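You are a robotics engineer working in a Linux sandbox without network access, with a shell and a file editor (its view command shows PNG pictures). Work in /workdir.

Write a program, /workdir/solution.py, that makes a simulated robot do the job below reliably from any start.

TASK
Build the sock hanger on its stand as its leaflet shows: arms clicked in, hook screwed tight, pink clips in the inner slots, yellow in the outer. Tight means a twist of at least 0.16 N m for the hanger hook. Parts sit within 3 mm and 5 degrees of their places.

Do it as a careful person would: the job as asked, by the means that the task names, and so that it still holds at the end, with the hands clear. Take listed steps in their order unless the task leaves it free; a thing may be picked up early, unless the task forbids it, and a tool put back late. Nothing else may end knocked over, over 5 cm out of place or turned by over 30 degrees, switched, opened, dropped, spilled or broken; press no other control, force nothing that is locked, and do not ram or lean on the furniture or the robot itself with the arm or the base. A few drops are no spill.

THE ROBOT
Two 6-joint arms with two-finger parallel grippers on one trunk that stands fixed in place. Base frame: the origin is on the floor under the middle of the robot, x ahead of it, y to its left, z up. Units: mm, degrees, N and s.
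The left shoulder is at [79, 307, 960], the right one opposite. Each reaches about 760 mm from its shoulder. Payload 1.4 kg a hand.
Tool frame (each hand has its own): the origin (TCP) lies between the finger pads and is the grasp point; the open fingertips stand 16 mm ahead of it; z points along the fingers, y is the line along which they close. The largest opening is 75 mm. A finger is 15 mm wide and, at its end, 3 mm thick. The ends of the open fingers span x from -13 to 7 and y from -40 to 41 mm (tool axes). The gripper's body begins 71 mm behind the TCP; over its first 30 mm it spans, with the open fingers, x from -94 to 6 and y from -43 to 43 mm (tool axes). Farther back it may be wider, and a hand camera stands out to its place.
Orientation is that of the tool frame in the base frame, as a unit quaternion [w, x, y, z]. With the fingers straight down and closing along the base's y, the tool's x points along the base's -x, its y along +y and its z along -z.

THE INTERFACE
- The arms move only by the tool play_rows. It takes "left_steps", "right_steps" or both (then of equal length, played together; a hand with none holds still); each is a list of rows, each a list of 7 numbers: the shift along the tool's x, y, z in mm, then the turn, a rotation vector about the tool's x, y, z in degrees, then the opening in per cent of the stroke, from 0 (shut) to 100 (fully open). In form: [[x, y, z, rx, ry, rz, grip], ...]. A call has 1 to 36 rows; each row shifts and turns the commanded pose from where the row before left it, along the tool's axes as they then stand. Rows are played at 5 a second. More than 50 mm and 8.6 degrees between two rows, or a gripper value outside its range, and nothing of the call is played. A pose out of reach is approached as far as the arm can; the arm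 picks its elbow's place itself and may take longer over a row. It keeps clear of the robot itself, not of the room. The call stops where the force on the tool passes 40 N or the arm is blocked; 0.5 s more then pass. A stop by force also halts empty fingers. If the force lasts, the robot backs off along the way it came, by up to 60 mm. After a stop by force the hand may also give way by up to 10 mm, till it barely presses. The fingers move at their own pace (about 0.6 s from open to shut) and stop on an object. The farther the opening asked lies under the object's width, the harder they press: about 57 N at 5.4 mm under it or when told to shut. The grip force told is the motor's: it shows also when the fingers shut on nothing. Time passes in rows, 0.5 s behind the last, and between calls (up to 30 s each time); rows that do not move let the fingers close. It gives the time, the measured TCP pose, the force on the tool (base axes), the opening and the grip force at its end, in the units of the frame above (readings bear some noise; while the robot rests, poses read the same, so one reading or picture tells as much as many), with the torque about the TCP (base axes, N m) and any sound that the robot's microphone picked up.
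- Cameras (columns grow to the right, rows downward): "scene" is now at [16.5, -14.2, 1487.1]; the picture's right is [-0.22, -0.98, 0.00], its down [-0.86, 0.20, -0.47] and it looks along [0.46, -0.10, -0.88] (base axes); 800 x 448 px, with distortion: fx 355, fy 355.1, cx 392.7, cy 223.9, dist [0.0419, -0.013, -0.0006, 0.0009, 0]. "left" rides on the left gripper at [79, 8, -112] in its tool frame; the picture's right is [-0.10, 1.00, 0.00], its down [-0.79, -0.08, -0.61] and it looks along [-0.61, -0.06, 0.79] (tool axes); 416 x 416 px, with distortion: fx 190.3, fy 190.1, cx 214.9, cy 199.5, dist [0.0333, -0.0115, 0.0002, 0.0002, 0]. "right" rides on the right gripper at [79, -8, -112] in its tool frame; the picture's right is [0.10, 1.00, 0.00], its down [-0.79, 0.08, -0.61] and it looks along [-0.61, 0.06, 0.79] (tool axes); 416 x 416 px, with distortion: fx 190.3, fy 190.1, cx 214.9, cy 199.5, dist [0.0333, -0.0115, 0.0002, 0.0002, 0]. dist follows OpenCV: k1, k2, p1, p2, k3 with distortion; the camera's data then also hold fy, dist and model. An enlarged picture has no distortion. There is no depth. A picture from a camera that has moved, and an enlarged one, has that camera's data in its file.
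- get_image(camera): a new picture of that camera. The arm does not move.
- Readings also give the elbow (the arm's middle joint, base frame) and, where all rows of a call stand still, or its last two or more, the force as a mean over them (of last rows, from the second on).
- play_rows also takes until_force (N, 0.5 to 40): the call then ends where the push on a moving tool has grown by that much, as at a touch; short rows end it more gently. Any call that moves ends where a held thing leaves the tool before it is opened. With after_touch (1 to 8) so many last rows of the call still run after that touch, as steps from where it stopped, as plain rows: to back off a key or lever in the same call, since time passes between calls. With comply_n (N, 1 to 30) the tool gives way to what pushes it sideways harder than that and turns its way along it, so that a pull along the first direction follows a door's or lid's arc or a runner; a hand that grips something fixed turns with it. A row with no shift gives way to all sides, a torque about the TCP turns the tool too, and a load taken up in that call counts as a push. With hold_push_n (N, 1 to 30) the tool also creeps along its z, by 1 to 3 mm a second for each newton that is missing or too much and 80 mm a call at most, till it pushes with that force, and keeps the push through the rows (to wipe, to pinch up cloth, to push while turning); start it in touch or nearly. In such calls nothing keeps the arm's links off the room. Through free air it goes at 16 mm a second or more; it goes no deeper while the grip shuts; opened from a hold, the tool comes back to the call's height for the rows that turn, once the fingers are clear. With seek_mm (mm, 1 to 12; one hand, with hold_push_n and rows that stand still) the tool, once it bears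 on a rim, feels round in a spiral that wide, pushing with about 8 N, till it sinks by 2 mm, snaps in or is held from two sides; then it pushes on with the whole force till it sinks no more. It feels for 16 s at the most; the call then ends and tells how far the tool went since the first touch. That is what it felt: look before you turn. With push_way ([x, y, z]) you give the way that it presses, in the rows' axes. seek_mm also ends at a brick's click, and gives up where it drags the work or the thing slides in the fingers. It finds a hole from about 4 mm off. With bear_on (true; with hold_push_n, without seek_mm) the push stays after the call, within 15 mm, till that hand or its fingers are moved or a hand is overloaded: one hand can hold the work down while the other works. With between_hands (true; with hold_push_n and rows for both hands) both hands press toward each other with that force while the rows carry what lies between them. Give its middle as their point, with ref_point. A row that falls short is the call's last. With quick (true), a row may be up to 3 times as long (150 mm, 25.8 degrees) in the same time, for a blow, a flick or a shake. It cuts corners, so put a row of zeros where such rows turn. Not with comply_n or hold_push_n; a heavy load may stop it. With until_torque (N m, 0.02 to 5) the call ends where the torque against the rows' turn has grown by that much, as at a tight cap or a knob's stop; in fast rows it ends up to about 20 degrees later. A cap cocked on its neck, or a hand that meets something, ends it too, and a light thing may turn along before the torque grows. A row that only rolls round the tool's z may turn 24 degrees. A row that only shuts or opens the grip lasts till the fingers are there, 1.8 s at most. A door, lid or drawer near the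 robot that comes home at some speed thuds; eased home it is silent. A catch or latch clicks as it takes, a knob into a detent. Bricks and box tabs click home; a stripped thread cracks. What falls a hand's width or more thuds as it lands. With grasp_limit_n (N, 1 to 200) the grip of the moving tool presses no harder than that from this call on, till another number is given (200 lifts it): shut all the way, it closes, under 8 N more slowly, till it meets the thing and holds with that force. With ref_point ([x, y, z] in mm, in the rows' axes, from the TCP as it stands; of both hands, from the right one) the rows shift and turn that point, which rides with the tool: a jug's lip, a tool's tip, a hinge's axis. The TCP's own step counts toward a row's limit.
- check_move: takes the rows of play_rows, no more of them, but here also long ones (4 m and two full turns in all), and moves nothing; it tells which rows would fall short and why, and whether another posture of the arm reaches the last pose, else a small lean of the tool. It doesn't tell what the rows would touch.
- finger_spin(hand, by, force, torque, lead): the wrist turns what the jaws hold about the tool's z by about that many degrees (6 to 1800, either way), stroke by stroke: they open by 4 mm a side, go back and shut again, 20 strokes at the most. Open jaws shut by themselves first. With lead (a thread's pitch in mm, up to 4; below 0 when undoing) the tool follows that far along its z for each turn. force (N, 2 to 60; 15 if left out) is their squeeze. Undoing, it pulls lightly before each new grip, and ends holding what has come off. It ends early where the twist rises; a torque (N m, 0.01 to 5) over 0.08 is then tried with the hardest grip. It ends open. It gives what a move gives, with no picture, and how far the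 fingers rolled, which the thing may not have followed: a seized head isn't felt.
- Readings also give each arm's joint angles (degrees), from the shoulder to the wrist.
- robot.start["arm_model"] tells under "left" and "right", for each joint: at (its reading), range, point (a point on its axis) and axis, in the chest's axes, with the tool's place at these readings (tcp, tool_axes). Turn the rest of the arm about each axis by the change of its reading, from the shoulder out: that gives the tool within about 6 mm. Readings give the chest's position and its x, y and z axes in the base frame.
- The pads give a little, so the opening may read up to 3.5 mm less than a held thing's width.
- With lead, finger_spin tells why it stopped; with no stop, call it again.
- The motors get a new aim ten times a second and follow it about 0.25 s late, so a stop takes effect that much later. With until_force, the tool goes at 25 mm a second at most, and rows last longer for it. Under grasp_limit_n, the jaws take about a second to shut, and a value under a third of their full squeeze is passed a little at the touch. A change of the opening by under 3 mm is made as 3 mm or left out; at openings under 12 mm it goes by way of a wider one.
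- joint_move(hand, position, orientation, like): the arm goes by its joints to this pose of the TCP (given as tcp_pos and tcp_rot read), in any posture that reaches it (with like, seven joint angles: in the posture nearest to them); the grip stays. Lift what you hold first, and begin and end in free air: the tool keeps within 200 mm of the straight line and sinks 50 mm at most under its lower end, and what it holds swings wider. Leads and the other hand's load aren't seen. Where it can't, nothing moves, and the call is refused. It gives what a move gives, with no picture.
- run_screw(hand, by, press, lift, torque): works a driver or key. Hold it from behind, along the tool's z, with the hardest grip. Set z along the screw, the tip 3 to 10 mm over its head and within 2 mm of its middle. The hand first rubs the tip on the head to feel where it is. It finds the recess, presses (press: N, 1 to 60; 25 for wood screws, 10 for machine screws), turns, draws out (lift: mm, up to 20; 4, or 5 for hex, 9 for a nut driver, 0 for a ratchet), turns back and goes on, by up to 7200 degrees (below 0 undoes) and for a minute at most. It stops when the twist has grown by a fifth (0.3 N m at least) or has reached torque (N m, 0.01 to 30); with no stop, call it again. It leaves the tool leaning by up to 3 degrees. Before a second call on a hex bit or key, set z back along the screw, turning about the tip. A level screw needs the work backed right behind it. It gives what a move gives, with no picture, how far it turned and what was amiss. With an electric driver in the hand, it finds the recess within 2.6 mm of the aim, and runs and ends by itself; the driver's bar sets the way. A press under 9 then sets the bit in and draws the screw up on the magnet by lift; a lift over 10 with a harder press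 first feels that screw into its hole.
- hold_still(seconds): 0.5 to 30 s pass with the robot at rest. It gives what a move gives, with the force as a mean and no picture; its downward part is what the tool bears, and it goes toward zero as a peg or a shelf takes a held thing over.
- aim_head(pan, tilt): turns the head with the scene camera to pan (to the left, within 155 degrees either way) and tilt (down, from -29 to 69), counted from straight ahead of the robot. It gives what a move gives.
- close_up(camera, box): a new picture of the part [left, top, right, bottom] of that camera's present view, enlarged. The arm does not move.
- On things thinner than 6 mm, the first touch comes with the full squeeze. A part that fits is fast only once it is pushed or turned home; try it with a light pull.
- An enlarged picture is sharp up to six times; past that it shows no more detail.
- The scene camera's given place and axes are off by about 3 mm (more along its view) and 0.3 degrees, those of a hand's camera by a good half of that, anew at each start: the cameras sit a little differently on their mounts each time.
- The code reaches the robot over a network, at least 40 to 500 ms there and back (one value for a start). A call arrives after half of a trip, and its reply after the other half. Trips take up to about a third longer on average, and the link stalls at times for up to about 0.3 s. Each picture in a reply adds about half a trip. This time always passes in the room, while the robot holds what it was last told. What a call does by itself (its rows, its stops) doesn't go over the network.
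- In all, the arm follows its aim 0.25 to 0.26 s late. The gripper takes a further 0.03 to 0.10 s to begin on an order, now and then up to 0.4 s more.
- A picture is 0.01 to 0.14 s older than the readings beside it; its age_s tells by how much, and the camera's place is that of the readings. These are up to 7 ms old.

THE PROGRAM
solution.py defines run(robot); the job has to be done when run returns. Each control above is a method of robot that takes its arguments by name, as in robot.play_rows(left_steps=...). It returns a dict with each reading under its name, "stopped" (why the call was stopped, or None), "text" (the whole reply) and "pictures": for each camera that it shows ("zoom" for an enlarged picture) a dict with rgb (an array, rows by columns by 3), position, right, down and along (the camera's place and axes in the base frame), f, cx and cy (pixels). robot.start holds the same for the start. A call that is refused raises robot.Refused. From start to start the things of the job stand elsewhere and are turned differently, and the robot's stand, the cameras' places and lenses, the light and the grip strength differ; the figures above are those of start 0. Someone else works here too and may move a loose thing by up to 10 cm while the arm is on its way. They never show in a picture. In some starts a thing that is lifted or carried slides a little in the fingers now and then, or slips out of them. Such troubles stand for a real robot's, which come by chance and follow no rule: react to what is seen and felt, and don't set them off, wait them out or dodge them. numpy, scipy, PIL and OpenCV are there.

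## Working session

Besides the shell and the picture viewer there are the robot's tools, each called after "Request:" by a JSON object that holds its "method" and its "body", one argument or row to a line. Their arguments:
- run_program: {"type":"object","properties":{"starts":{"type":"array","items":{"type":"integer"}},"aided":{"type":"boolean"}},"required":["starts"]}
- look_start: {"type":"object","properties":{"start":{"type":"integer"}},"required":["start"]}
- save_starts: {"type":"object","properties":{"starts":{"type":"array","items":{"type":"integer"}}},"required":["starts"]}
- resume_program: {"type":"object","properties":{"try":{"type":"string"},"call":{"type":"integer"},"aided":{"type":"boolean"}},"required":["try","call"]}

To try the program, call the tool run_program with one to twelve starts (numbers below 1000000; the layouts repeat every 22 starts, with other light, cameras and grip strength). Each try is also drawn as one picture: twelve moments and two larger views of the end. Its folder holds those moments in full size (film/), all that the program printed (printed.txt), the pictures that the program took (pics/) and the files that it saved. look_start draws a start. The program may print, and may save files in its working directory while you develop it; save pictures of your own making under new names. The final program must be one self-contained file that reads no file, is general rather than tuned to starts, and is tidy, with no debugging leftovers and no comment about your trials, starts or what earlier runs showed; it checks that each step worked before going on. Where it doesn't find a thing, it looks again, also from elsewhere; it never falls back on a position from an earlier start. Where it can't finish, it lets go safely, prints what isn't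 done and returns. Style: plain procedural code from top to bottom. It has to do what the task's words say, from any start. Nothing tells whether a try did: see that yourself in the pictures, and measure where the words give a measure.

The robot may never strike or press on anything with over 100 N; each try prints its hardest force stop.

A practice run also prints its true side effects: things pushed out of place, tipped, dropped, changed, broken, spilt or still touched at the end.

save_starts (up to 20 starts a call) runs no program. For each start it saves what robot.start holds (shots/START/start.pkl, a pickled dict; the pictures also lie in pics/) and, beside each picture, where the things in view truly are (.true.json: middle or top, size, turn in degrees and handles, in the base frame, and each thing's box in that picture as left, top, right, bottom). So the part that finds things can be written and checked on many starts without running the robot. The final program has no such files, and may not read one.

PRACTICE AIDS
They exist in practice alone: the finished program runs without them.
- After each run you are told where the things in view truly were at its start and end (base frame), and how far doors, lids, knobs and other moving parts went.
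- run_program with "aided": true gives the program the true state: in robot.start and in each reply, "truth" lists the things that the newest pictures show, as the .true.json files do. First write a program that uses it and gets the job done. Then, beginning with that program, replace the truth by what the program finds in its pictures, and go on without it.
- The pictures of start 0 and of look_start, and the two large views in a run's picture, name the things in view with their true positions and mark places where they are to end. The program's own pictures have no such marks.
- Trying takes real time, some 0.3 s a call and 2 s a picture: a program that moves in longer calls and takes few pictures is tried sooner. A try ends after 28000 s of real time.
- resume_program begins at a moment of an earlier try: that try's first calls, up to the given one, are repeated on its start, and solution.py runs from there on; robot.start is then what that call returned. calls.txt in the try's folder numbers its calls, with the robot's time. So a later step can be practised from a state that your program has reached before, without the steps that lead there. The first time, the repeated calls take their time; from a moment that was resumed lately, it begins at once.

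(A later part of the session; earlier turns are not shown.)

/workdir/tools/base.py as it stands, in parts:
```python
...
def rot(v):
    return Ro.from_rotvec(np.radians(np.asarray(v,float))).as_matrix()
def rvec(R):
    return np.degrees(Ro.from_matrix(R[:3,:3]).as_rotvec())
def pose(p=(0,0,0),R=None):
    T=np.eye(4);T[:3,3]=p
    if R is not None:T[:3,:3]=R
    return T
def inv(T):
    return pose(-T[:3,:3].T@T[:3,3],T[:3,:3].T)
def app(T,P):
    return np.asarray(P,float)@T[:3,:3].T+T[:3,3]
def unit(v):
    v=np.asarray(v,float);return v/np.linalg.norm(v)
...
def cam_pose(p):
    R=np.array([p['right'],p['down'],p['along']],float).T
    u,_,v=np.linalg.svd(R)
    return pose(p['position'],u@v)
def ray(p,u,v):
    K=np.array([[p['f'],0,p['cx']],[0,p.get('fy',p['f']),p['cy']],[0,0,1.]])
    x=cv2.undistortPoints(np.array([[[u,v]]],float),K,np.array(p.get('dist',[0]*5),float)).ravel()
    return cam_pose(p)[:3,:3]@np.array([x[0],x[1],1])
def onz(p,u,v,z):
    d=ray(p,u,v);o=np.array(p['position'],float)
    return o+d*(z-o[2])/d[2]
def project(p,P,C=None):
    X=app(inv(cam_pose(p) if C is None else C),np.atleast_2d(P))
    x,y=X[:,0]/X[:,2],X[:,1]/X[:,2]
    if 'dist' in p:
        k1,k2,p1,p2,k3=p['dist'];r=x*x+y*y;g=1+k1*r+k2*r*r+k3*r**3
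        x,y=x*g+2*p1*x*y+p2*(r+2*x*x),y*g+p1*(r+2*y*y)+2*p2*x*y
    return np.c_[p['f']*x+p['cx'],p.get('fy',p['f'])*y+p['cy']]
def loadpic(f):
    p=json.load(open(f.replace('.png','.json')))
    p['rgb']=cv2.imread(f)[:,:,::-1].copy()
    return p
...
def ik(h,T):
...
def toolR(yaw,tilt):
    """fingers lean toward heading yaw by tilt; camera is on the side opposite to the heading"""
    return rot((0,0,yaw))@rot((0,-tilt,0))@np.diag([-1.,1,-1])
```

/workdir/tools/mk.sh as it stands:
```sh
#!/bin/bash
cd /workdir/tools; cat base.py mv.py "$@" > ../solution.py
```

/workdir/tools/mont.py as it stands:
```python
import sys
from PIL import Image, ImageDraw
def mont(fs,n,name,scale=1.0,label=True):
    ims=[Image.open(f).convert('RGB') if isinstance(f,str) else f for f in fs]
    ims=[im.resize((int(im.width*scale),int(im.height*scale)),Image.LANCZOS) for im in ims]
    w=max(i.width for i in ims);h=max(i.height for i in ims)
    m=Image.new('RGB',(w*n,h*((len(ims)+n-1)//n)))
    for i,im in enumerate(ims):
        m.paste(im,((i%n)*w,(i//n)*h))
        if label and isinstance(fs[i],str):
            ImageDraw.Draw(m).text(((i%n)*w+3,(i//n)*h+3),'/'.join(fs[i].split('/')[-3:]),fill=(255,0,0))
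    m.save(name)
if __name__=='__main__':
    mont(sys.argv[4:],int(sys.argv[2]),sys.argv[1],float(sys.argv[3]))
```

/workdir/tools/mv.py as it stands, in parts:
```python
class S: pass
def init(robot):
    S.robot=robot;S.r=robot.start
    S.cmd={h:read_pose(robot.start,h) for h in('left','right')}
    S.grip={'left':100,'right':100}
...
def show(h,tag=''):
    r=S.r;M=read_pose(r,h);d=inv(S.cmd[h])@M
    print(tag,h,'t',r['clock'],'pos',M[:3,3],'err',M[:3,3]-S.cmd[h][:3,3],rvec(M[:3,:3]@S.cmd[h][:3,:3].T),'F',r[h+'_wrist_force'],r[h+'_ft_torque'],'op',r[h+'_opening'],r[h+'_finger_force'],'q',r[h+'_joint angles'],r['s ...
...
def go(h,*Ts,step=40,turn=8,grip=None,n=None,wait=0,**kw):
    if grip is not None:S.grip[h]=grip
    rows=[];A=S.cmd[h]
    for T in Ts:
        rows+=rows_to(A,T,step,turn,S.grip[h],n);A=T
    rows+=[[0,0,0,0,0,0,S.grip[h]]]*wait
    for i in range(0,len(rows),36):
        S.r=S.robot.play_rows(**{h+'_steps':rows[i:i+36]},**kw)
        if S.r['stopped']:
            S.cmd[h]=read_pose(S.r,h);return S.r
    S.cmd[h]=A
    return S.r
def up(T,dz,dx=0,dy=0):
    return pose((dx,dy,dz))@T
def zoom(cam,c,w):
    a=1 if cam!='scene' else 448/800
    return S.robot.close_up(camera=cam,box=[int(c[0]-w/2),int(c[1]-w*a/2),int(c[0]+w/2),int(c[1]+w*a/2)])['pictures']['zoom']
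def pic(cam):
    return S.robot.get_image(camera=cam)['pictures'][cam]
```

View /tmp/a.png

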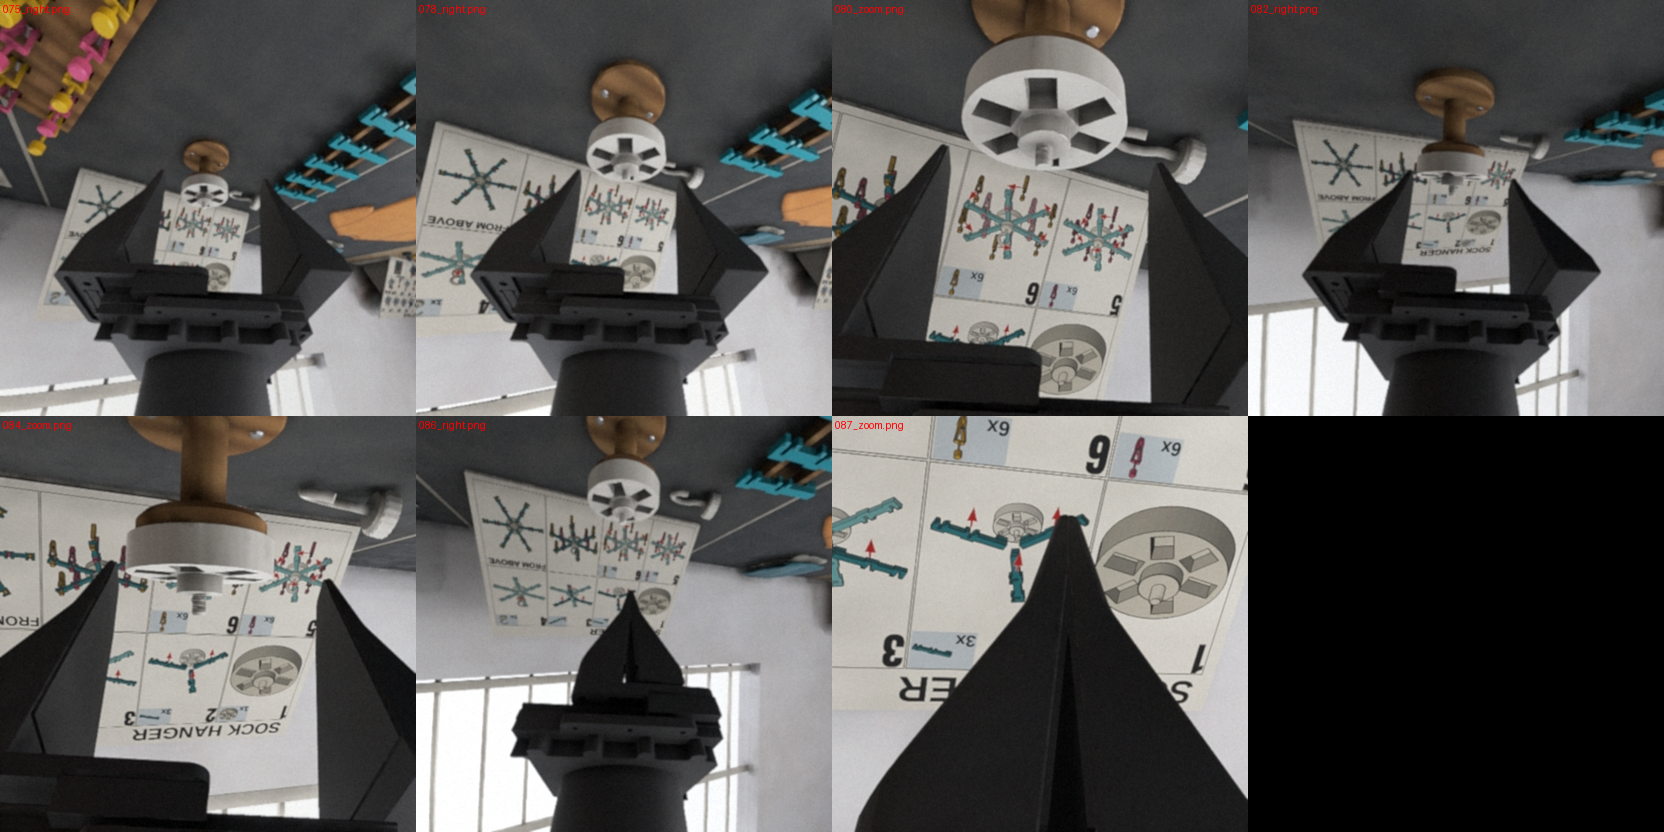

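View /workdir/runs/006_start0/film.png

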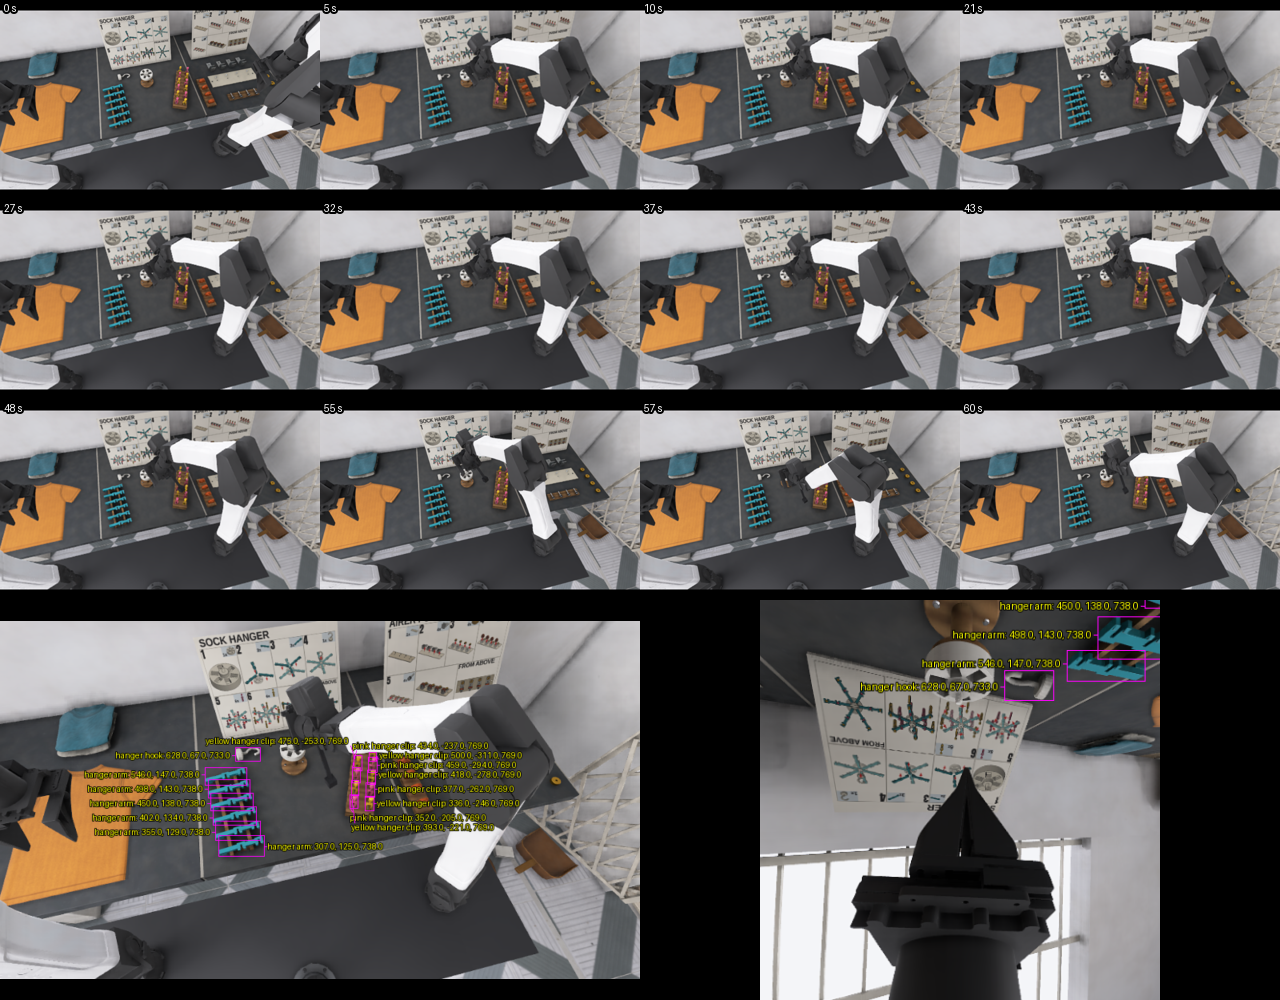

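```bash
cd /workdir; cat > tools/e2.py <<'EOF'
def lookat(cam,P,w):
    p=pic(cam);c=project(p,P)[0]
    c=np.clip(c,w/2,(416 if cam!='scene' else 800)-w/2)
    return zoom(cam,c,w)
def run(robot):
    init(robot)
    h='left'
    T=pose((355-2,129+25,748),toolR(-85,0))
    go(h,up(T,150),up(T,50),grip=45,wait=2);show(h)
    pic(h);zoom(h,(215,150),140)
    go(h,T,step=15,wait=2);show(h);zoom(h,(215,190),140)
    go(h,T,grip=0,wait=4);show(h);zoom(h,(215,190),140)
    go(h,up(T,100),step=25,wait=2);show(h);zoom(h,(215,190),140)
    T=pose((380,20,900),toolR(-60,0))
    go(h,T,wait=2);show(h);zoom(h,(215,190),140)
    h='right'
    for yaw,tilt,off in((30,50,(-20,-40,-15)),(30,75,(-20,-40,-25)),(70,60,(0,-60,-15))):
        U=pose(T[:3,3]+off,toolR(yaw,tilt))@pose((0,0,-30))
        print(ik(h,U))
        go(h,up(U,0,-50,-80),U,wait=2);show(h)
        lookat(h,T[:3,3]+[10,-20,-10],160);lookat(h,T[:3,3]+[-10,20,-10],70)
    go(h,up(U,50,-50,-150))
    for R in (rot((0,0,-30))@toolR(-60,0),rot((0,-40,0))@toolR(-80,0)):
        U=pose((330,20,1050),R);print(ik('left',U))
    U=pose((380,0,950),rot((0,-50,0))@toolR(-80,0));print(ik('left',U))
    go('left',U,wait=2);show('left');lookat('scene',U[:3,3],100)
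    go('left',pose((330,300,950),toolR(-40,0)))
    h='right'
    T=pose((352,-205,812),toolR(-22,0))
    go(h,up(T,100),up(T,40),grip=45,wait=2);show(h);zoom(h,(215,150),140)
    go(h,T,step=15,wait=2);show(h);zoom(h,(215,190),140)
    go(h,T,grip=0,wait=4);show(h);zoom(h,(215,190),140)
    go(h,up(T,100),step=25,wait=2);show(h);zoom(h,(215,170),140)
    T=pose((380,-20,920),toolR(20,0))
    go(h,T,wait=2);show(h)
    h='left'
    for yaw in (20,70,110):
        go('right',pose(T[:3,3],toolR(yaw,0)),wait=2)
        U=pose(T[:3,3]+(0,0,-10),toolR(-45,55))@pose((0,0,-70))
        go(h,U,wait=2);show(h)
        lookat(h,T[:3,3]+[0,0,-35],120)
EOF
tools/mk.sh e2.py
```

```text
(no output)
```

Request:
{"method": "run_program", "body": {
  "starts": [0]
}}

```text
start 0: the program ran to its end; ended at 49 s after 52 calls; force stops 0; side effects: sh arm1 is still touched; picture: runs/007_start0/film.png
truly, at the start (base frame, mm): hanger arm middle [307.0, 125.0, 738.0], turned -85.0 degrees; pink hanger clip middle [352.0, -205.0, 769.0], turned -112.0 degrees; yellow hanger clip middle [336.0, -246.0, 769.0], turned -112.0 degrees; hanger arm middle [355.0, 129.0, 738.0], turned -85.0 degrees; pink hanger clip middle [377.0, -262.0, 769.0], turned -112.0 degrees; yellow hanger clip middle [393.0, -221.0, 769.0], turned -112.0 degrees; hanger arm middle [402.0, 134.0, 738.0], turned -85.0 degrees; pink hanger clip middle [434.0, -237.0, 769.0], turned -112.0 degrees; yellow hanger clip middle [418.0, -278.0, 769.0], turned -112.0 degrees; hanger arm middle [450.0, 138.0, 738.0], turned -85.0 degrees; pink hanger clip middle [459.0, -294.0, 769.0], turned -112.0 degrees; yellow hanger clip middle [475.0, -253.0, 769.0], turned -112.0 degrees; hanger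 arm middle [498.0, 143.0, 738.0], turned -85.0 degrees; pink hanger clip middle [516.0, -270.0, 769.0], turned -112.0 degrees; yellow hanger clip middle [500.0, -311.0, 769.0], turned -112.0 degrees; hanger arm middle [546.0, 147.0, 738.0], turned -85.0 degrees
truly, at the end (base frame, mm): hanger arm middle [304.0, 124.0, 738.0], turned -84.0 degrees; pink hanger clip middle [352.0, -205.0, 769.0], turned -112.0 degrees; yellow hanger clip middle [336.0, -246.0, 769.0], turned -112.0 degrees; hanger arm middle [315.0, -4.0, 946.0], turned -47.0 degrees; pink hanger clip middle [377.0, -262.0, 769.0], turned -112.0 degrees; yellow hanger clip middle [393.0, -221.0, 769.0], turned -112.0 degrees; hanger arm middle [400.0, 134.0, 738.0], turned -84.0 degrees; pink hanger clip middle [434.0, -237.0, 769.0], turned -112.0 degrees; yellow hanger clip middle [418.0, -278.0, 769.0], turned -112.0 degrees; hanger arm middle [447.0, 138.0, 738.0], turned -84.0 degrees; pink hanger clip middle [459.0, -294.0, 769.0], turned -112.0 degrees; yellow hanger clip middle [475.0, -253.0, 769.0], turned -112.0 degrees; hanger arm middle [495.0, 143.0, 738.0], turned -84.0 degrees; pink hanger clip middle [516.0, -270.0, 769.0], turned -112.0 degrees; hanger arm middle [543.0, 147.0, 738.0], turned -84.0 degrees; pink hanger clip middle [541.0, -327.0, 769.0], turned -112.0 degrees
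 903. ] err [-2.6  -0.01 -1.28] [-0.45  0.1   0.52] F [-1.5, -3.6, 0.7] [-0.04, 0.04, 0.02] op 75.2 0.1 q [48.7, 0.1, 0.0, 134.8, -3.2, 103.9, 11.7]  []
[ 52.66  10.31 159.65 -63.77 111.84   6.17]
 right t 16.8 pos [301.3 -86.6 892.7] err [-33.6  -52.11   9.94] [-3.25  6.42  0.18] F [2.5, -0.8, 3.9] [-0.11, 0.25, 0.11] op 75.2 0.0 q [49.4, -14.0, 0.0, 166.9, -39.5, 107.6, 7.9]  ["right hand out of reach, approached as far as the arm can: row 3 (row 3: the arm would meet the robot's body; short by 6.0 mm and 2.0 degrees)"]
[ 24.18   4.16 137.46 -11.99  51.6  -27.23]
 right t 20.0 pos [ 338.  -117.6  903.5] err [-33.11 -53.19   3.5 ] [-3.74  6.67  0.55] F [-3.4, -1.0, 0.4] [0.04, 0.03, 0.03] op 75.2 0.0 q [16.7, -4.0, 0.0, 138.4, 8.6, 46.9, -36.0]  []
None
[ 62.41  15.01  80.47  63.27 124.73 -24.3 ]
[ 60.09  21.93  99.97  27.38 131.61 -31.83]
 left t 24.3 pos [378.   -0.4 947.4] err [-2.  -0.4 -2.6] [0.   0.55 0.1 ] F [1.6, -5.4, 0.2] [-0.02, 0.07, 0.02] op 10.8 57.0 q [60.2, 22.2, 0.0, 99.9, 27.9, 131.3, -31.3]  []
 right t 30.8 pos [ 316.8 -260.8  869.3] err [-35.2 -55.8  17.3] [-3.65  6.43  0.06] F [0.7, 0.8, 1.7] [0.02, 0.06, -0.07] op 34.0 0.1 q [6.0, 17.3, 0.0, 111.8, 57.7, 93.0, 28.2]  []
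 right t 32.5 pos [ 313.3 -262.   829.2] err [-38.7 -57.   17.2] [-3.77  6.46 -0.19] F [0.0, 1.1, 1.3] [0.04, 0.0, -0.06] op 34.0 0.0 q [5.8, 21.0, 0.0, 117.1, 48.7, 93.0, 28.2]  []
 right t 34.3 pos [ 312.5 -262.4  828.6] err [-39.5 -57.4  16.6] [-3.88  6.48  0.17] F [-0.3, -0.8, 2.5] [0.0, 0.03, -0.01] op 0.0 42.0 q [5.9, 21.1, 0.0, 117.2, 48.6, 93.1, 28.0]  []
 right t 36.2 pos [ 322.6 -256.2  924.5] err [-29.4 -51.2  12.5] [-3.86  6.59  0.39] F [-1.1, -0.9, -2.1] [0.03, -0.04, -0.01] op 0.0 42.1 q [6.9, 15.0, 0.0, 101.6, 70.5, 93.1, 28.7]  []
 right t 38.5 pos [351.  -73.  919.9] err [-29.  -53.   -0.1] [-4.04  6.39 -0.26] F [-3.4, -2.7, 0.0] [-0.02, -0.05, 0.0] op 0.0 42.8 q [35.8, 40.1, 0.0, 65.8, 81.6, 89.5, 16.1]  []
 left t 42.0 pos [336.4  24.8 948.2] err [-3.05  4.25 -1.95] [1.22 0.7  0.8 ] F [-1.0, 3.1, 2.4] [-0.07, 0.02, -0.02] op 10.8 57.0 q [45.3, -6.6, 0.0, 132.9, 0.0, 91.1, 0.3]  []
 left t 45.8 pos [320.1  24.3 937.5] err [-19.35   3.75 -12.65] [ 2.4   4.24 -2.44] F [-9.2, 3.5, 2.4] [-0.23, -0.7, -0.05] op 11.2 56.8 q [45.7, -6.6, 0.0, 133.1, 3.2, 87.8, 0.0]  []
 left t 49.1 pos [300.2  11.8 936.9] err [-39.25  -8.75 -13.25] [  1.07   6.35 -10.25] F [-16.8, -1.6, 3.6] [0.01, -1.35, -0.39] op 11.2 56.6 q [46.4, -6.8, 0.0, 133.3, 4.0, 80.7, -2.4]  []
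```

```bash
cd /workdir; cut -c1-200 runs/007_start0/printed.txt | head -7; cd runs/007_start0/pics; python3 /workdir/tools/mont.py /tmp/a.png 4 1 $(ls *zoom.png | head -12); ls *zoom.png
```

```text
 left t 3.8 pos [350.3 153.2 798.5] err [-2.7 -0.8  0.5] [-0.01  0.16  0.19] F [0.1, -0.3, 1.8] [-0.02, -0.01, 0.05] op 33.2 0.1 q [32.9, 29.3, 0.0, 111.3, 39.4, 90.0, -51.9]  []
 left t 5.7 pos [351.6 153.2 751.8] err [-1.4 -0.8  3.8] [0.4  0.1  0.11] F [-1.4, -0.4, 10.6] [-0.1, -0.14, -0.01] op 33.2 0.1 q [32.9, 36.4, 0.0, 113.1, 30.7, 90.3, -51.9]  []
 left t 7.6 pos [356.6 153.9 751.6] err [ 3.6 -0.1  3.6] [ 0.29 -1.04  0.11] F [0.2, -0.9, 9.7] [-0.01, 0.09, 0.06] op 11.2 57.1 q [32.7, 36.4, 0.0, 113.2, 29.7, 90.8, -52.2]  []
 left t 9.4 pos [352.7 155.7 847. ] err [-0.3  1.7 -1. ] [0.16 0.01 0.27] F [-1.0, -1.5, -1.6] [0.01, -0.07, 0.04] op 11.2 56.8 q [32.5, 23.9, 0.0, 106.8, 49.4, 90.2, -52.3]  []
 left t 11.3 pos [380.   20.8 899.2] err [ 0.   0.8 -0.8] [-0.23 -0.4  -0.26] F [-6.2, 4.7, -1.2] [0.01, -0.02, 0.0] op 10.8 56.9 q [42.9, 46.7, 0.0, 57.3, 75.5, 90.0, -17.4]  []
[ 48.42   0.25 134.55  -3.32 104.01  12.08]
 right t 15.2 pos [337.5 -31.5 903. ] err [-2.6  -0.01 -1.28] [-0.45  0.1   0.52] F [-1.5, -3.6, 0.7] [-0.04, 0.04, 0.02] op 75.2 0.1 q [48.7, 0.1, 0.0, 134.8, -3.2, 103.9, 11.7]  []
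003_zoom.png
006_zoom.png
008_zoom.png
010_zoom.png
013_zoom.png
016_zoom.png
018_zoom.png
022_zoom.png
024_zoom.png
027_zoom.png
029_zoom.png
034_zoom.png
038_zoom.png
040_zoom.png
042_zoom.png
045_zoom.png
051_zoom.png
055_zoom.png
060_zoom.png
```

View /tmp/a.png

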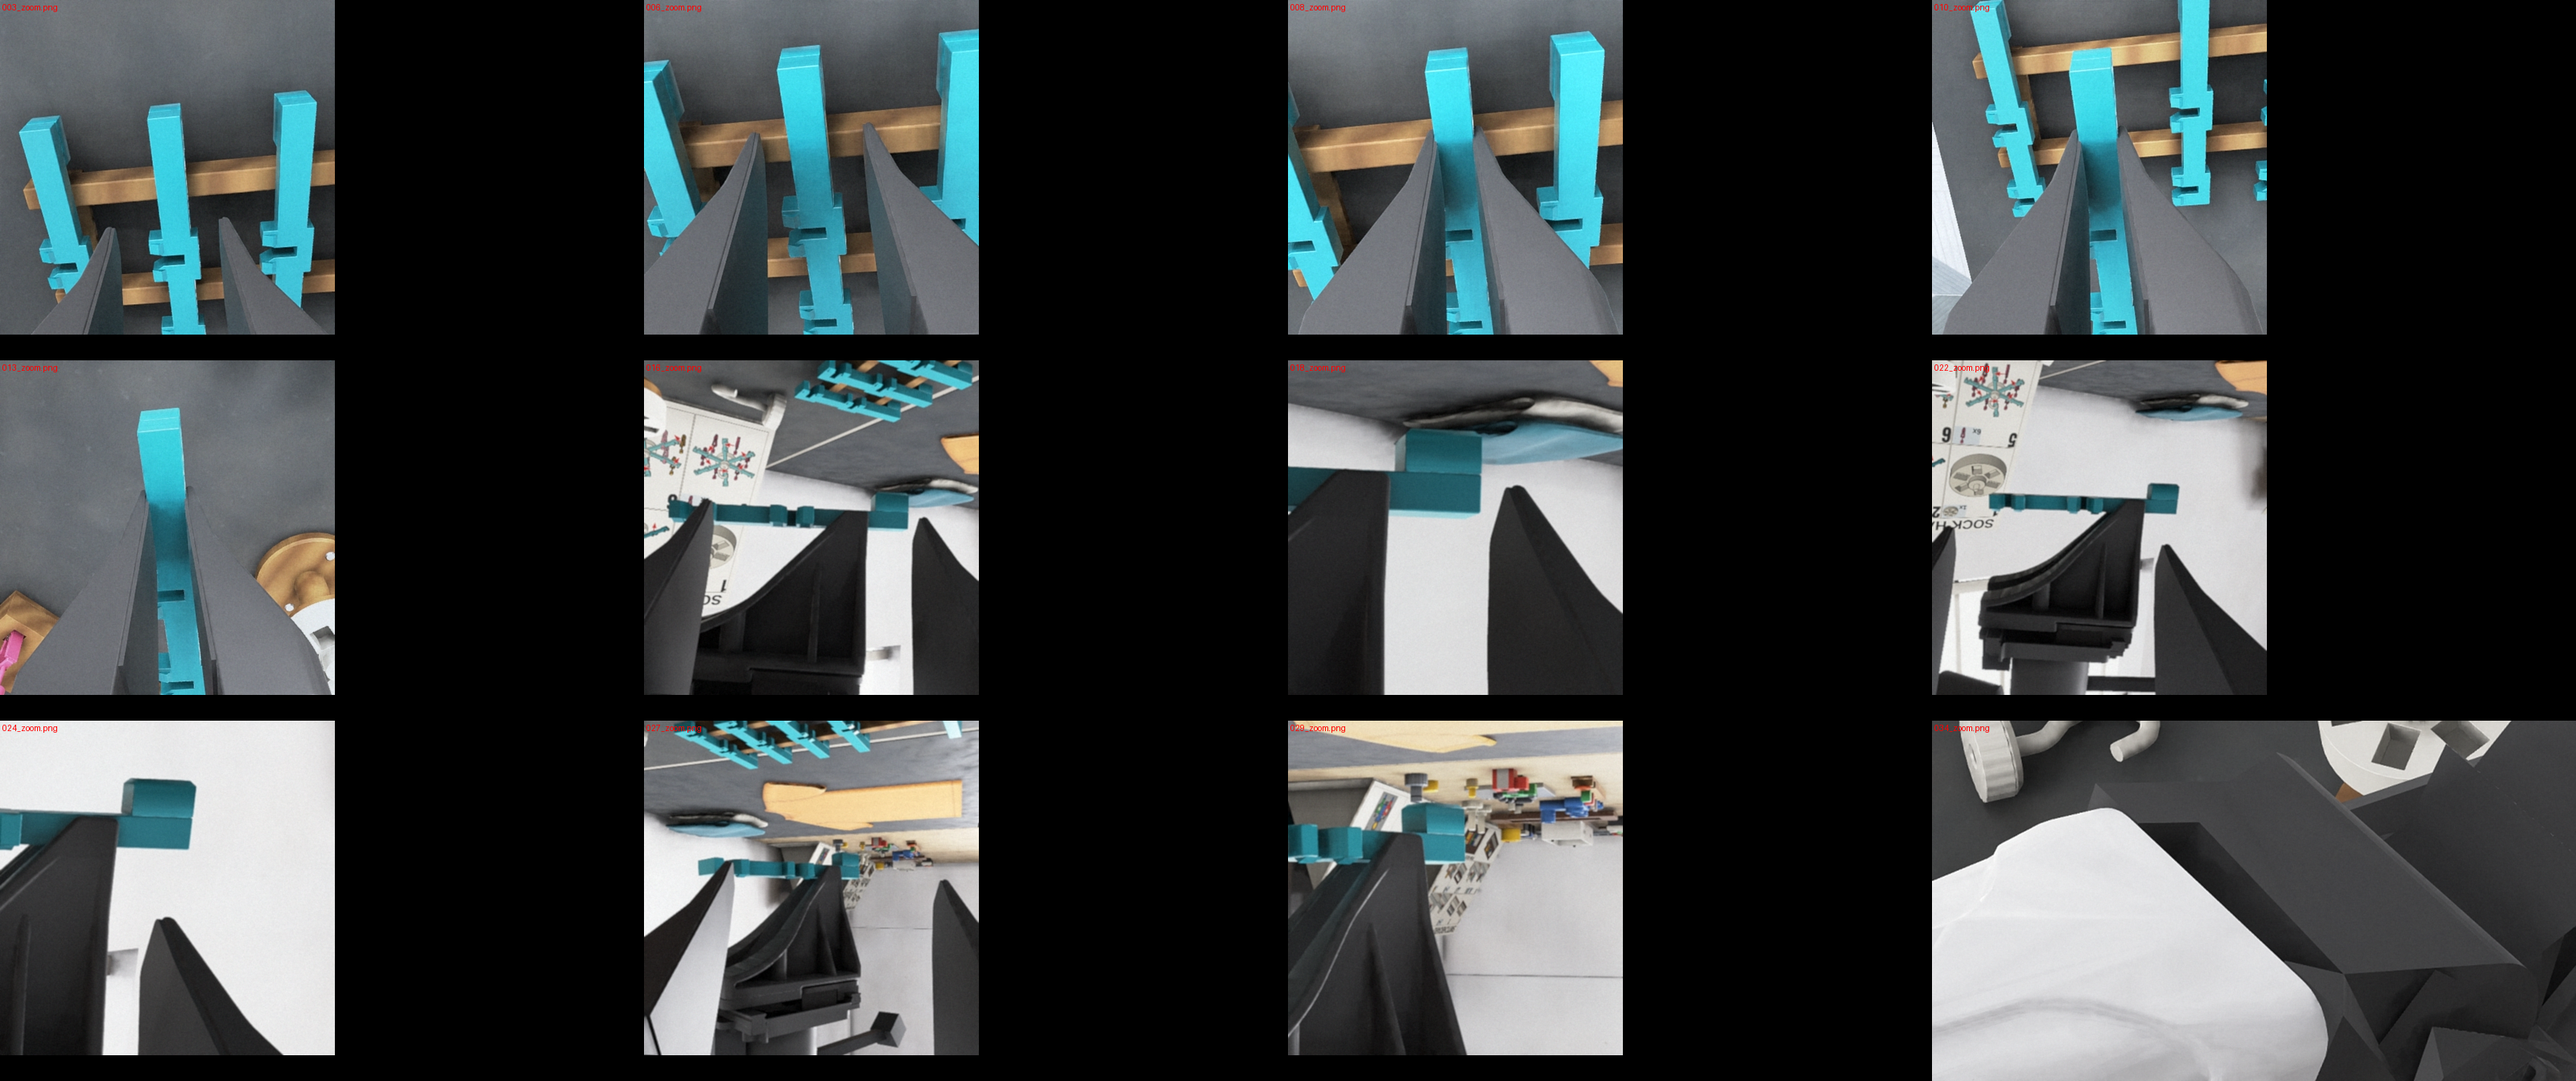

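```bash
cd /workdir; cat > tools/fit.py <<'EOF'

from scipy.spatial import ConvexHull

def solid(points):
    eq=ConvexHull(np.asarray(points,float)).equations
    return np.unique(eq.round(5),axis=0)
def column(outline,z0,z1):
    return [(x,y,z) for x,y in outline for z in(z0,z1)]
def ring(r,n=48):
    a=np.arange(n)*2*np.pi/n
    return np.c_[r*np.cos(a),r*np.sin(a)]
def rect(x0,x1,y0,y1):
    return [(x0,y0),(x1,y0),(x1,y1),(x0,y1)]
def edge(a,b,n1,n2,smooth=False,gap=1.2):
    """rows: point, direction, the two faces' normals, smooth"""
    a,b=np.array(a,float),np.array(b,float);L=np.linalg.norm(b-a);n=max(1,round(L/gap))
    return [[*(a+(b-a)*(i+.5)/n),*((b-a)/L),*n1,*n2,smooth] for i in range(n)]
def prism(outline,z0,z1,top=True,foot=True,sides=True):
    o=np.array(outline,float);E=[]
    d=np.roll(o,-1,0)-o;N=np.c_[d[:,1],-d[:,0],0*d[:,0]];N/=np.linalg.norm(N,axis=1)[:,None]
    for i in range(len(o)):
        a,b=o[i],o[(i+1)%len(o)]
        if top:E+=edge((*a,z1),(*b,z1),(0,0,1),N[i])
        if foot:E+=edge((*a,z0),(*b,z0),(0,0,-1),N[i])
        if sides:E+=edge((*a,z0),(*a,z1),N[i-1],N[i],N[i-1]@N[i]>0.9)
    return E
def moved(m,T):
    E=m[0].copy();E[:,:3]=app(T,E[:,:3])
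    for k in(3,6,9):E[:,k:k+3]=E[:,k:k+3]@T[:3,:3].T
    return E,[s@inv(T) for s in m[1]]
def joined(*ms):
    return np.vstack([m[0] for m in ms]),[s for m in ms for s in m[1]]
def hidden(P,eye,solids,grow=-0.15):
    h=np.zeros(len(P),bool);D=eye-P
    for s in solids:
        a=P@s[:,:3].T+s[:,3]-grow;b=D@s[:,:3].T
        with np.errstate(divide='ignore',invalid='ignore'):t=-a/b
        lo=np.where(b<0,t,0).max(1).clip(0);hi=np.where(b>0,t,1).min(1).clip(None,1)
        h|=(lo<hi)&~((b==0)&(a>0)).any(1)
    return h
def seen(p,m,X,cover=(),border=4):
    """X: the model's pose in the camera; cover: solids in the camera's frame"""
    E=m[0];eye=inv(X)[:3,3];V=eye-E[:,:3];V/=np.linalg.norm(V,axis=1)[:,None]
    a,b=(V*E[:,6:9]).sum(1),(V*E[:,9:12]).sum(1)
    k=np.where(E[:,12]>0,a*b<0,(np.maximum(a,b)>0.12)&(np.minimum(abs(a),abs(b))>0.06))
    Q=app(X,E[:,:3]);k&=Q[:,2]>20
    k=np.flatnonzero(k);u=project(p,Q[k],np.eye(4));h,w=p['rgb'].shape[:2]
    k=k[(u[:,0]>border)&(u[:,0]<w-border)&(u[:,1]>border)&(u[:,1]<h-border)]
    k=k[~hidden(E[k,:3],eye,m[1])]
    k=k[~hidden(Q[k],np.zeros(3),cover,0.7)]
    return k,(a*b<0)[k]
def draw(p,m,X,cover=(),scale=2,im=None,col=(255,0,0)):
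    if im is None:im=cv2.resize(p['rgb'],None,fx=scale,fy=scale,interpolation=cv2.INTER_CUBIC)
    k,_=seen(p,m,X,cover)
    for u in project(p,app(X,m[0][k,:3]),np.eye(4)):
        cv2.circle(im,tuple(int(v) for v in((u+.5)*scale-.5)*16),12,col,-1,cv2.LINE_AA,4)
    return im
def measure(p,m,X,span,cover=()):
    if 'lin' not in p:p['lin']=cv2.GaussianBlur(p['rgb'].astype(np.float32),(0,0),0.8)
    k,sil=seen(p,m,X,cover);E=m[0][k];I=np.eye(4)
    if len(k)==0:return k,np.zeros((0,2)),np.zeros((0,2)),np.zeros(0)
    u=project(p,app(X,E[:,:3]),I);t=project(p,app(X,E[:,:3]+E[:,3:6]*.3),I)-u
    t/=np.linalg.norm(t,axis=1)[:,None]+1e-9;n=np.c_[-t[:,1],t[:,0]]
    s=np.arange(-span-1,span+1.01,.5);prof=0
    for j in(-1.5,0,1.5):
        xy=((u+j*t)[:,None]+s[None,:,None]*n[:,None]).astype(np.float32)
        prof=prof+cv2.remap(p['lin'],xy[...,0],xy[...,1],cv2.INTER_LINEAR,borderMode=cv2.BORDER_REPLICATE)/3
    g=np.linalg.norm(prof[:,2:]-prof[:,:-2],axis=2);s=s[1:-1]
    peak=(g[:,1:-1]>=g[:,:-2])&(g[:,1:-1]>g[:,2:])
    sc=peak*np.minimum(g[:,1:-1],25)*np.exp(-.5*(s[1:-1]/span)**2*2)
    j=sc.argmax(1)+1;i=np.arange(len(k));a,b,c=g[i,j-1],g[i,j],g[i,j+1]
    off=s[j]+.25*(a-c)/np.minimum(a-2*b+c,-1e-6)
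    w=np.clip((b-3)/12,0,1)*(sc.max(1)>0)
    return k,u+np.clip(off,-span-1,span+1)[:,None]*n,n,w
def bump(X,d):
    return X@pose(d[:3],rot(d[3:6]))
def refine(p,m,X,spans=(12,8,5,3,2),cover=(),sig=(20,20,20,10,10,10)):
    X0=X;d=np.zeros(6)
    for span in spans:
        k,u,n,w=measure(p,m,bump(X0,d),span,cover);P=m[0][k,:3]
        f=lambda d:np.r_[w*((project(p,app(bump(X0,d),P),np.eye(4))-u)*n).sum(1),d/np.array(sig)]
        o=least_squares(f,d,loss='cauchy',f_scale=max(.4,span/5),max_nfev=15);d=o.x
    r=o.fun[:-6]
    return bump(X0,d),np.mean((abs(r)<1*w)&(w>.2)),len(k)
EOF
cat > tools/t2.py <<'EOF'
exec(open('base.py').read());exec(open('fit.py').read())
def hubm(R=38,H=18,r0=15,r1=33.5,w=6.3,rb=12,hb=10,rs=4,hs=22):
    E=prism(ring(R,96),-H,0)+prism(ring(rb),0,hb,foot=False)+prism(ring(rs,24),hb,hs,foot=False,sides=False)
    m=[(np.array(E),[solid(column(ring(R),-H,0)),solid(column(ring(rb),0,hb)),solid(column(ring(rs,12),hb,hs))])]
    pk=np.array(prism(rect(r0,r1,-w,w),-1,0,foot=False,sides=False));pk[:,9:12]=(0,0,1)
    return joined(*m,*[moved((pk,[]),pose(R=rot((0,0,60*k)))) for k in range(6)])
if __name__=='__main__':
    from PIL import Image
    fs=['../runs/004_start0/pics/006_zoom.png','../runs/006_start0/pics/080_zoom.png','../runs/006_start0/pics/084_zoom.png']
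    ps=[loadpic(f) for f in fs]
    p=ps[0]
    for u in [(289,162),(294,191),(343,155),(345,183),(477,128),(483,156)]:print(onz(p,*u,803)-onz(p,386,163,803))
    H=pose(onz(p,386,163,803),rot((0,0,24.5)))
    m=hubm();ims=[];Xs=[]
    for i,p in enumerate(ps):
        X=inv(cam_pose(p))@H
        if i:
            c=[None,(213,121),(199,155)][i]
            X[:3,3]=inv(cam_pose(p))[:3,:3]@unit(ray(p,*c))*np.linalg.norm(X[:3,3])
        X,sc,n=refine(p,m,X,spans=(14,14,10,8,5,3,2));W=cam_pose(p)@X;print(W[:3,3],rvec(W),sc,n);Xs.append(X)
    par=np.array([38,18,15,33.5,6.3,12,10,4,22.])
    ims=[Image.fromarray(draw(p,m,X)) for p,X in zip(ps,Xs)]
    ims[0]=ims[0].crop((400,60,1232,892))
    from mont import mont
    mont(ims,3,'/tmp/a.png',.8)
EOF
cd tools; python3 t2.py
```

```text
[ 7.9  32.92 -0.  ]
[-4.91 33.34  0.  ]
[ 6.76 14.   -0.  ]
[-5.41 15.5   0.  ]
[  8.09 -34.08   0.  ]
[ -4.47 -33.62   0.  ]
[557.02 -69.25 805.11] [-0.27 -0.11 30.2 ] 0.926791277258567 642
[555.59 -74.63 807.18] [-1.97  1.79 31.51] 0.8942148760330578 605
[558.03 -72.03 802.65] [-2.47  1.61 30.85] 0.8744493392070485 454
```

View /tmp/a.png

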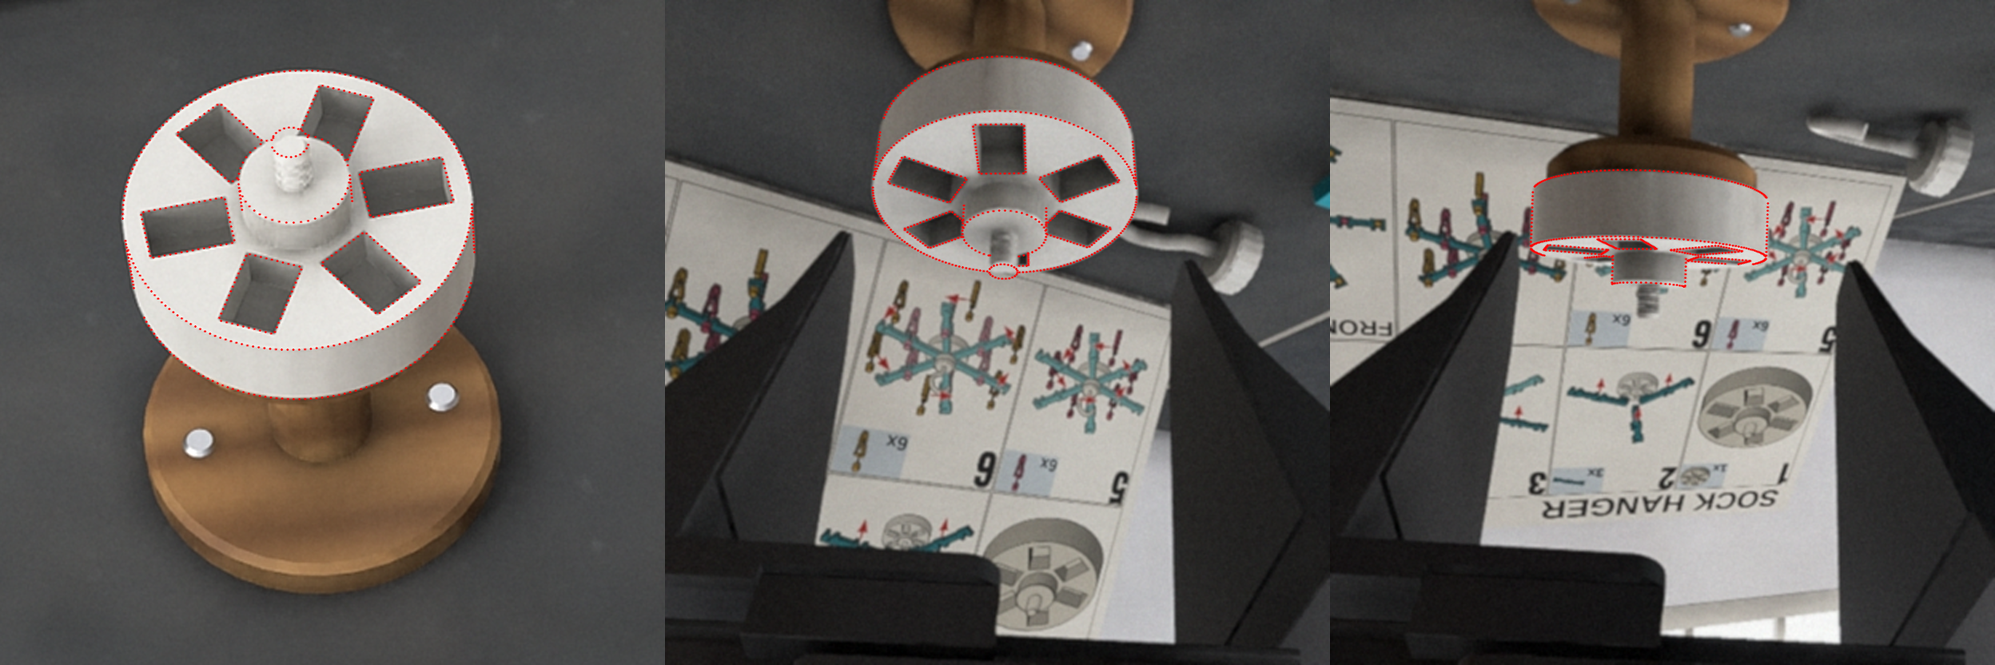

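```bash
cd /workdir; python3 - <<'EOF'
s=open('tools/mv.py').read()
s=s.replace("if S.r['stopped']:\n","if S.r['stopped'] or 'out of reach' in S.r['text']:\n")
s+='''def lookat(cam,P,w):
    p=pic(cam);c=project(p,P)[0]
    c=np.clip(c,w/2,(416 if cam!='scene' else 800)-w/2)
    return zoom(cam,c,w)
'''
open('tools/mv.py','w').write(s)
EOF
cat > tools/e3.py <<'EOF'
def run(robot):
    init(robot)
    h='right'
    hub=np.array([556,-74,806.])
    T=pose(hub+[0,0,3],toolR(25,20))@pose((3,0,-15))
    print(ik(h,T))
    go(h,up(T,60,-80,-30),up(T,30),grip=55,wait=2);show(h);zoom(h,(208,180),140)
    go(h,T,step=8,wait=2);show(h);zoom(h,(208,180),140)
    go(h,T,grip=0,wait=4);show(h);zoom(h,(208,180),140)
    A=pose(hub)
    for a in (5,10,15,20,10,0):
        go(h,A@pose(R=rot((0,0,a)))@inv(A)@T,turn=2,wait=2);show(h,a);zoom(h,(208,180),140)
    for dz in (3,6,9):
        go(h,up(T,dz),wait=2);show(h,dz)
    zoom(h,(208,180),140)
    go(h,T,wait=2)
    for dy in (4,8,12):
        go(h,up(T,0,0,dy),wait=2);show(h,dy)
    zoom(h,(208,180),140)
    go(h,T,wait=2)
    go(h,T,grip=60,wait=3)
    T=pose((352,-205,815),toolR(-22,0))
    go(h,up(S.cmd[h],70),up(T,100),up(T,40),grip=45,wait=2);show(h);zoom(h,(215,150),140)
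    robot.close_up(camera='scene',box=[335,135,400,200])
    go(h,T,step=15,wait=2);show(h);zoom(h,(215,190),140)
    go(h,T,grip=0,wait=4);show(h);zoom(h,(215,190),140)
    go(h,up(T,100),step=25,wait=2);show(h);zoom(h,(215,170),140)
    T=pose((420,-40,900),toolR(20,0))
    go(h,T,wait=2);show(h)
    h='left'
    for yaw in (20,65,110):
        go('right',pose(T[:3,3],toolR(yaw,0)),wait=2)
        U=pose(T[:3,3]+(0,0,-30),toolR(-45,55))@pose((0,0,-50))
        go(h,U,wait=2);show(h)
        lookat(h,T[:3,3]+[0,0,-45],120)
        lookat(h,T[:3,3]+[0,0,-25],60)
        lookat(h,T[:3,3]+[0,0,-65],60)
    go('right',pose((350,-300,950),toolR(0,0)))
    K=np.array([628,67,733.])
    for yaw,tilt,dz,b in ((-22,30,50,20),(-60,40,40,20),(10,40,40,20),(-22,50,40,30)):
        U=pose(K+(0,0,dz),toolR(yaw,tilt))@pose((0,0,-b));print(ik(h,U))
        go(h,up(U,30),U,grip=100,wait=2);show(h);lookat(h,K,100)
EOF
tools/mk.sh e3.py
```

```text
(no output)
```

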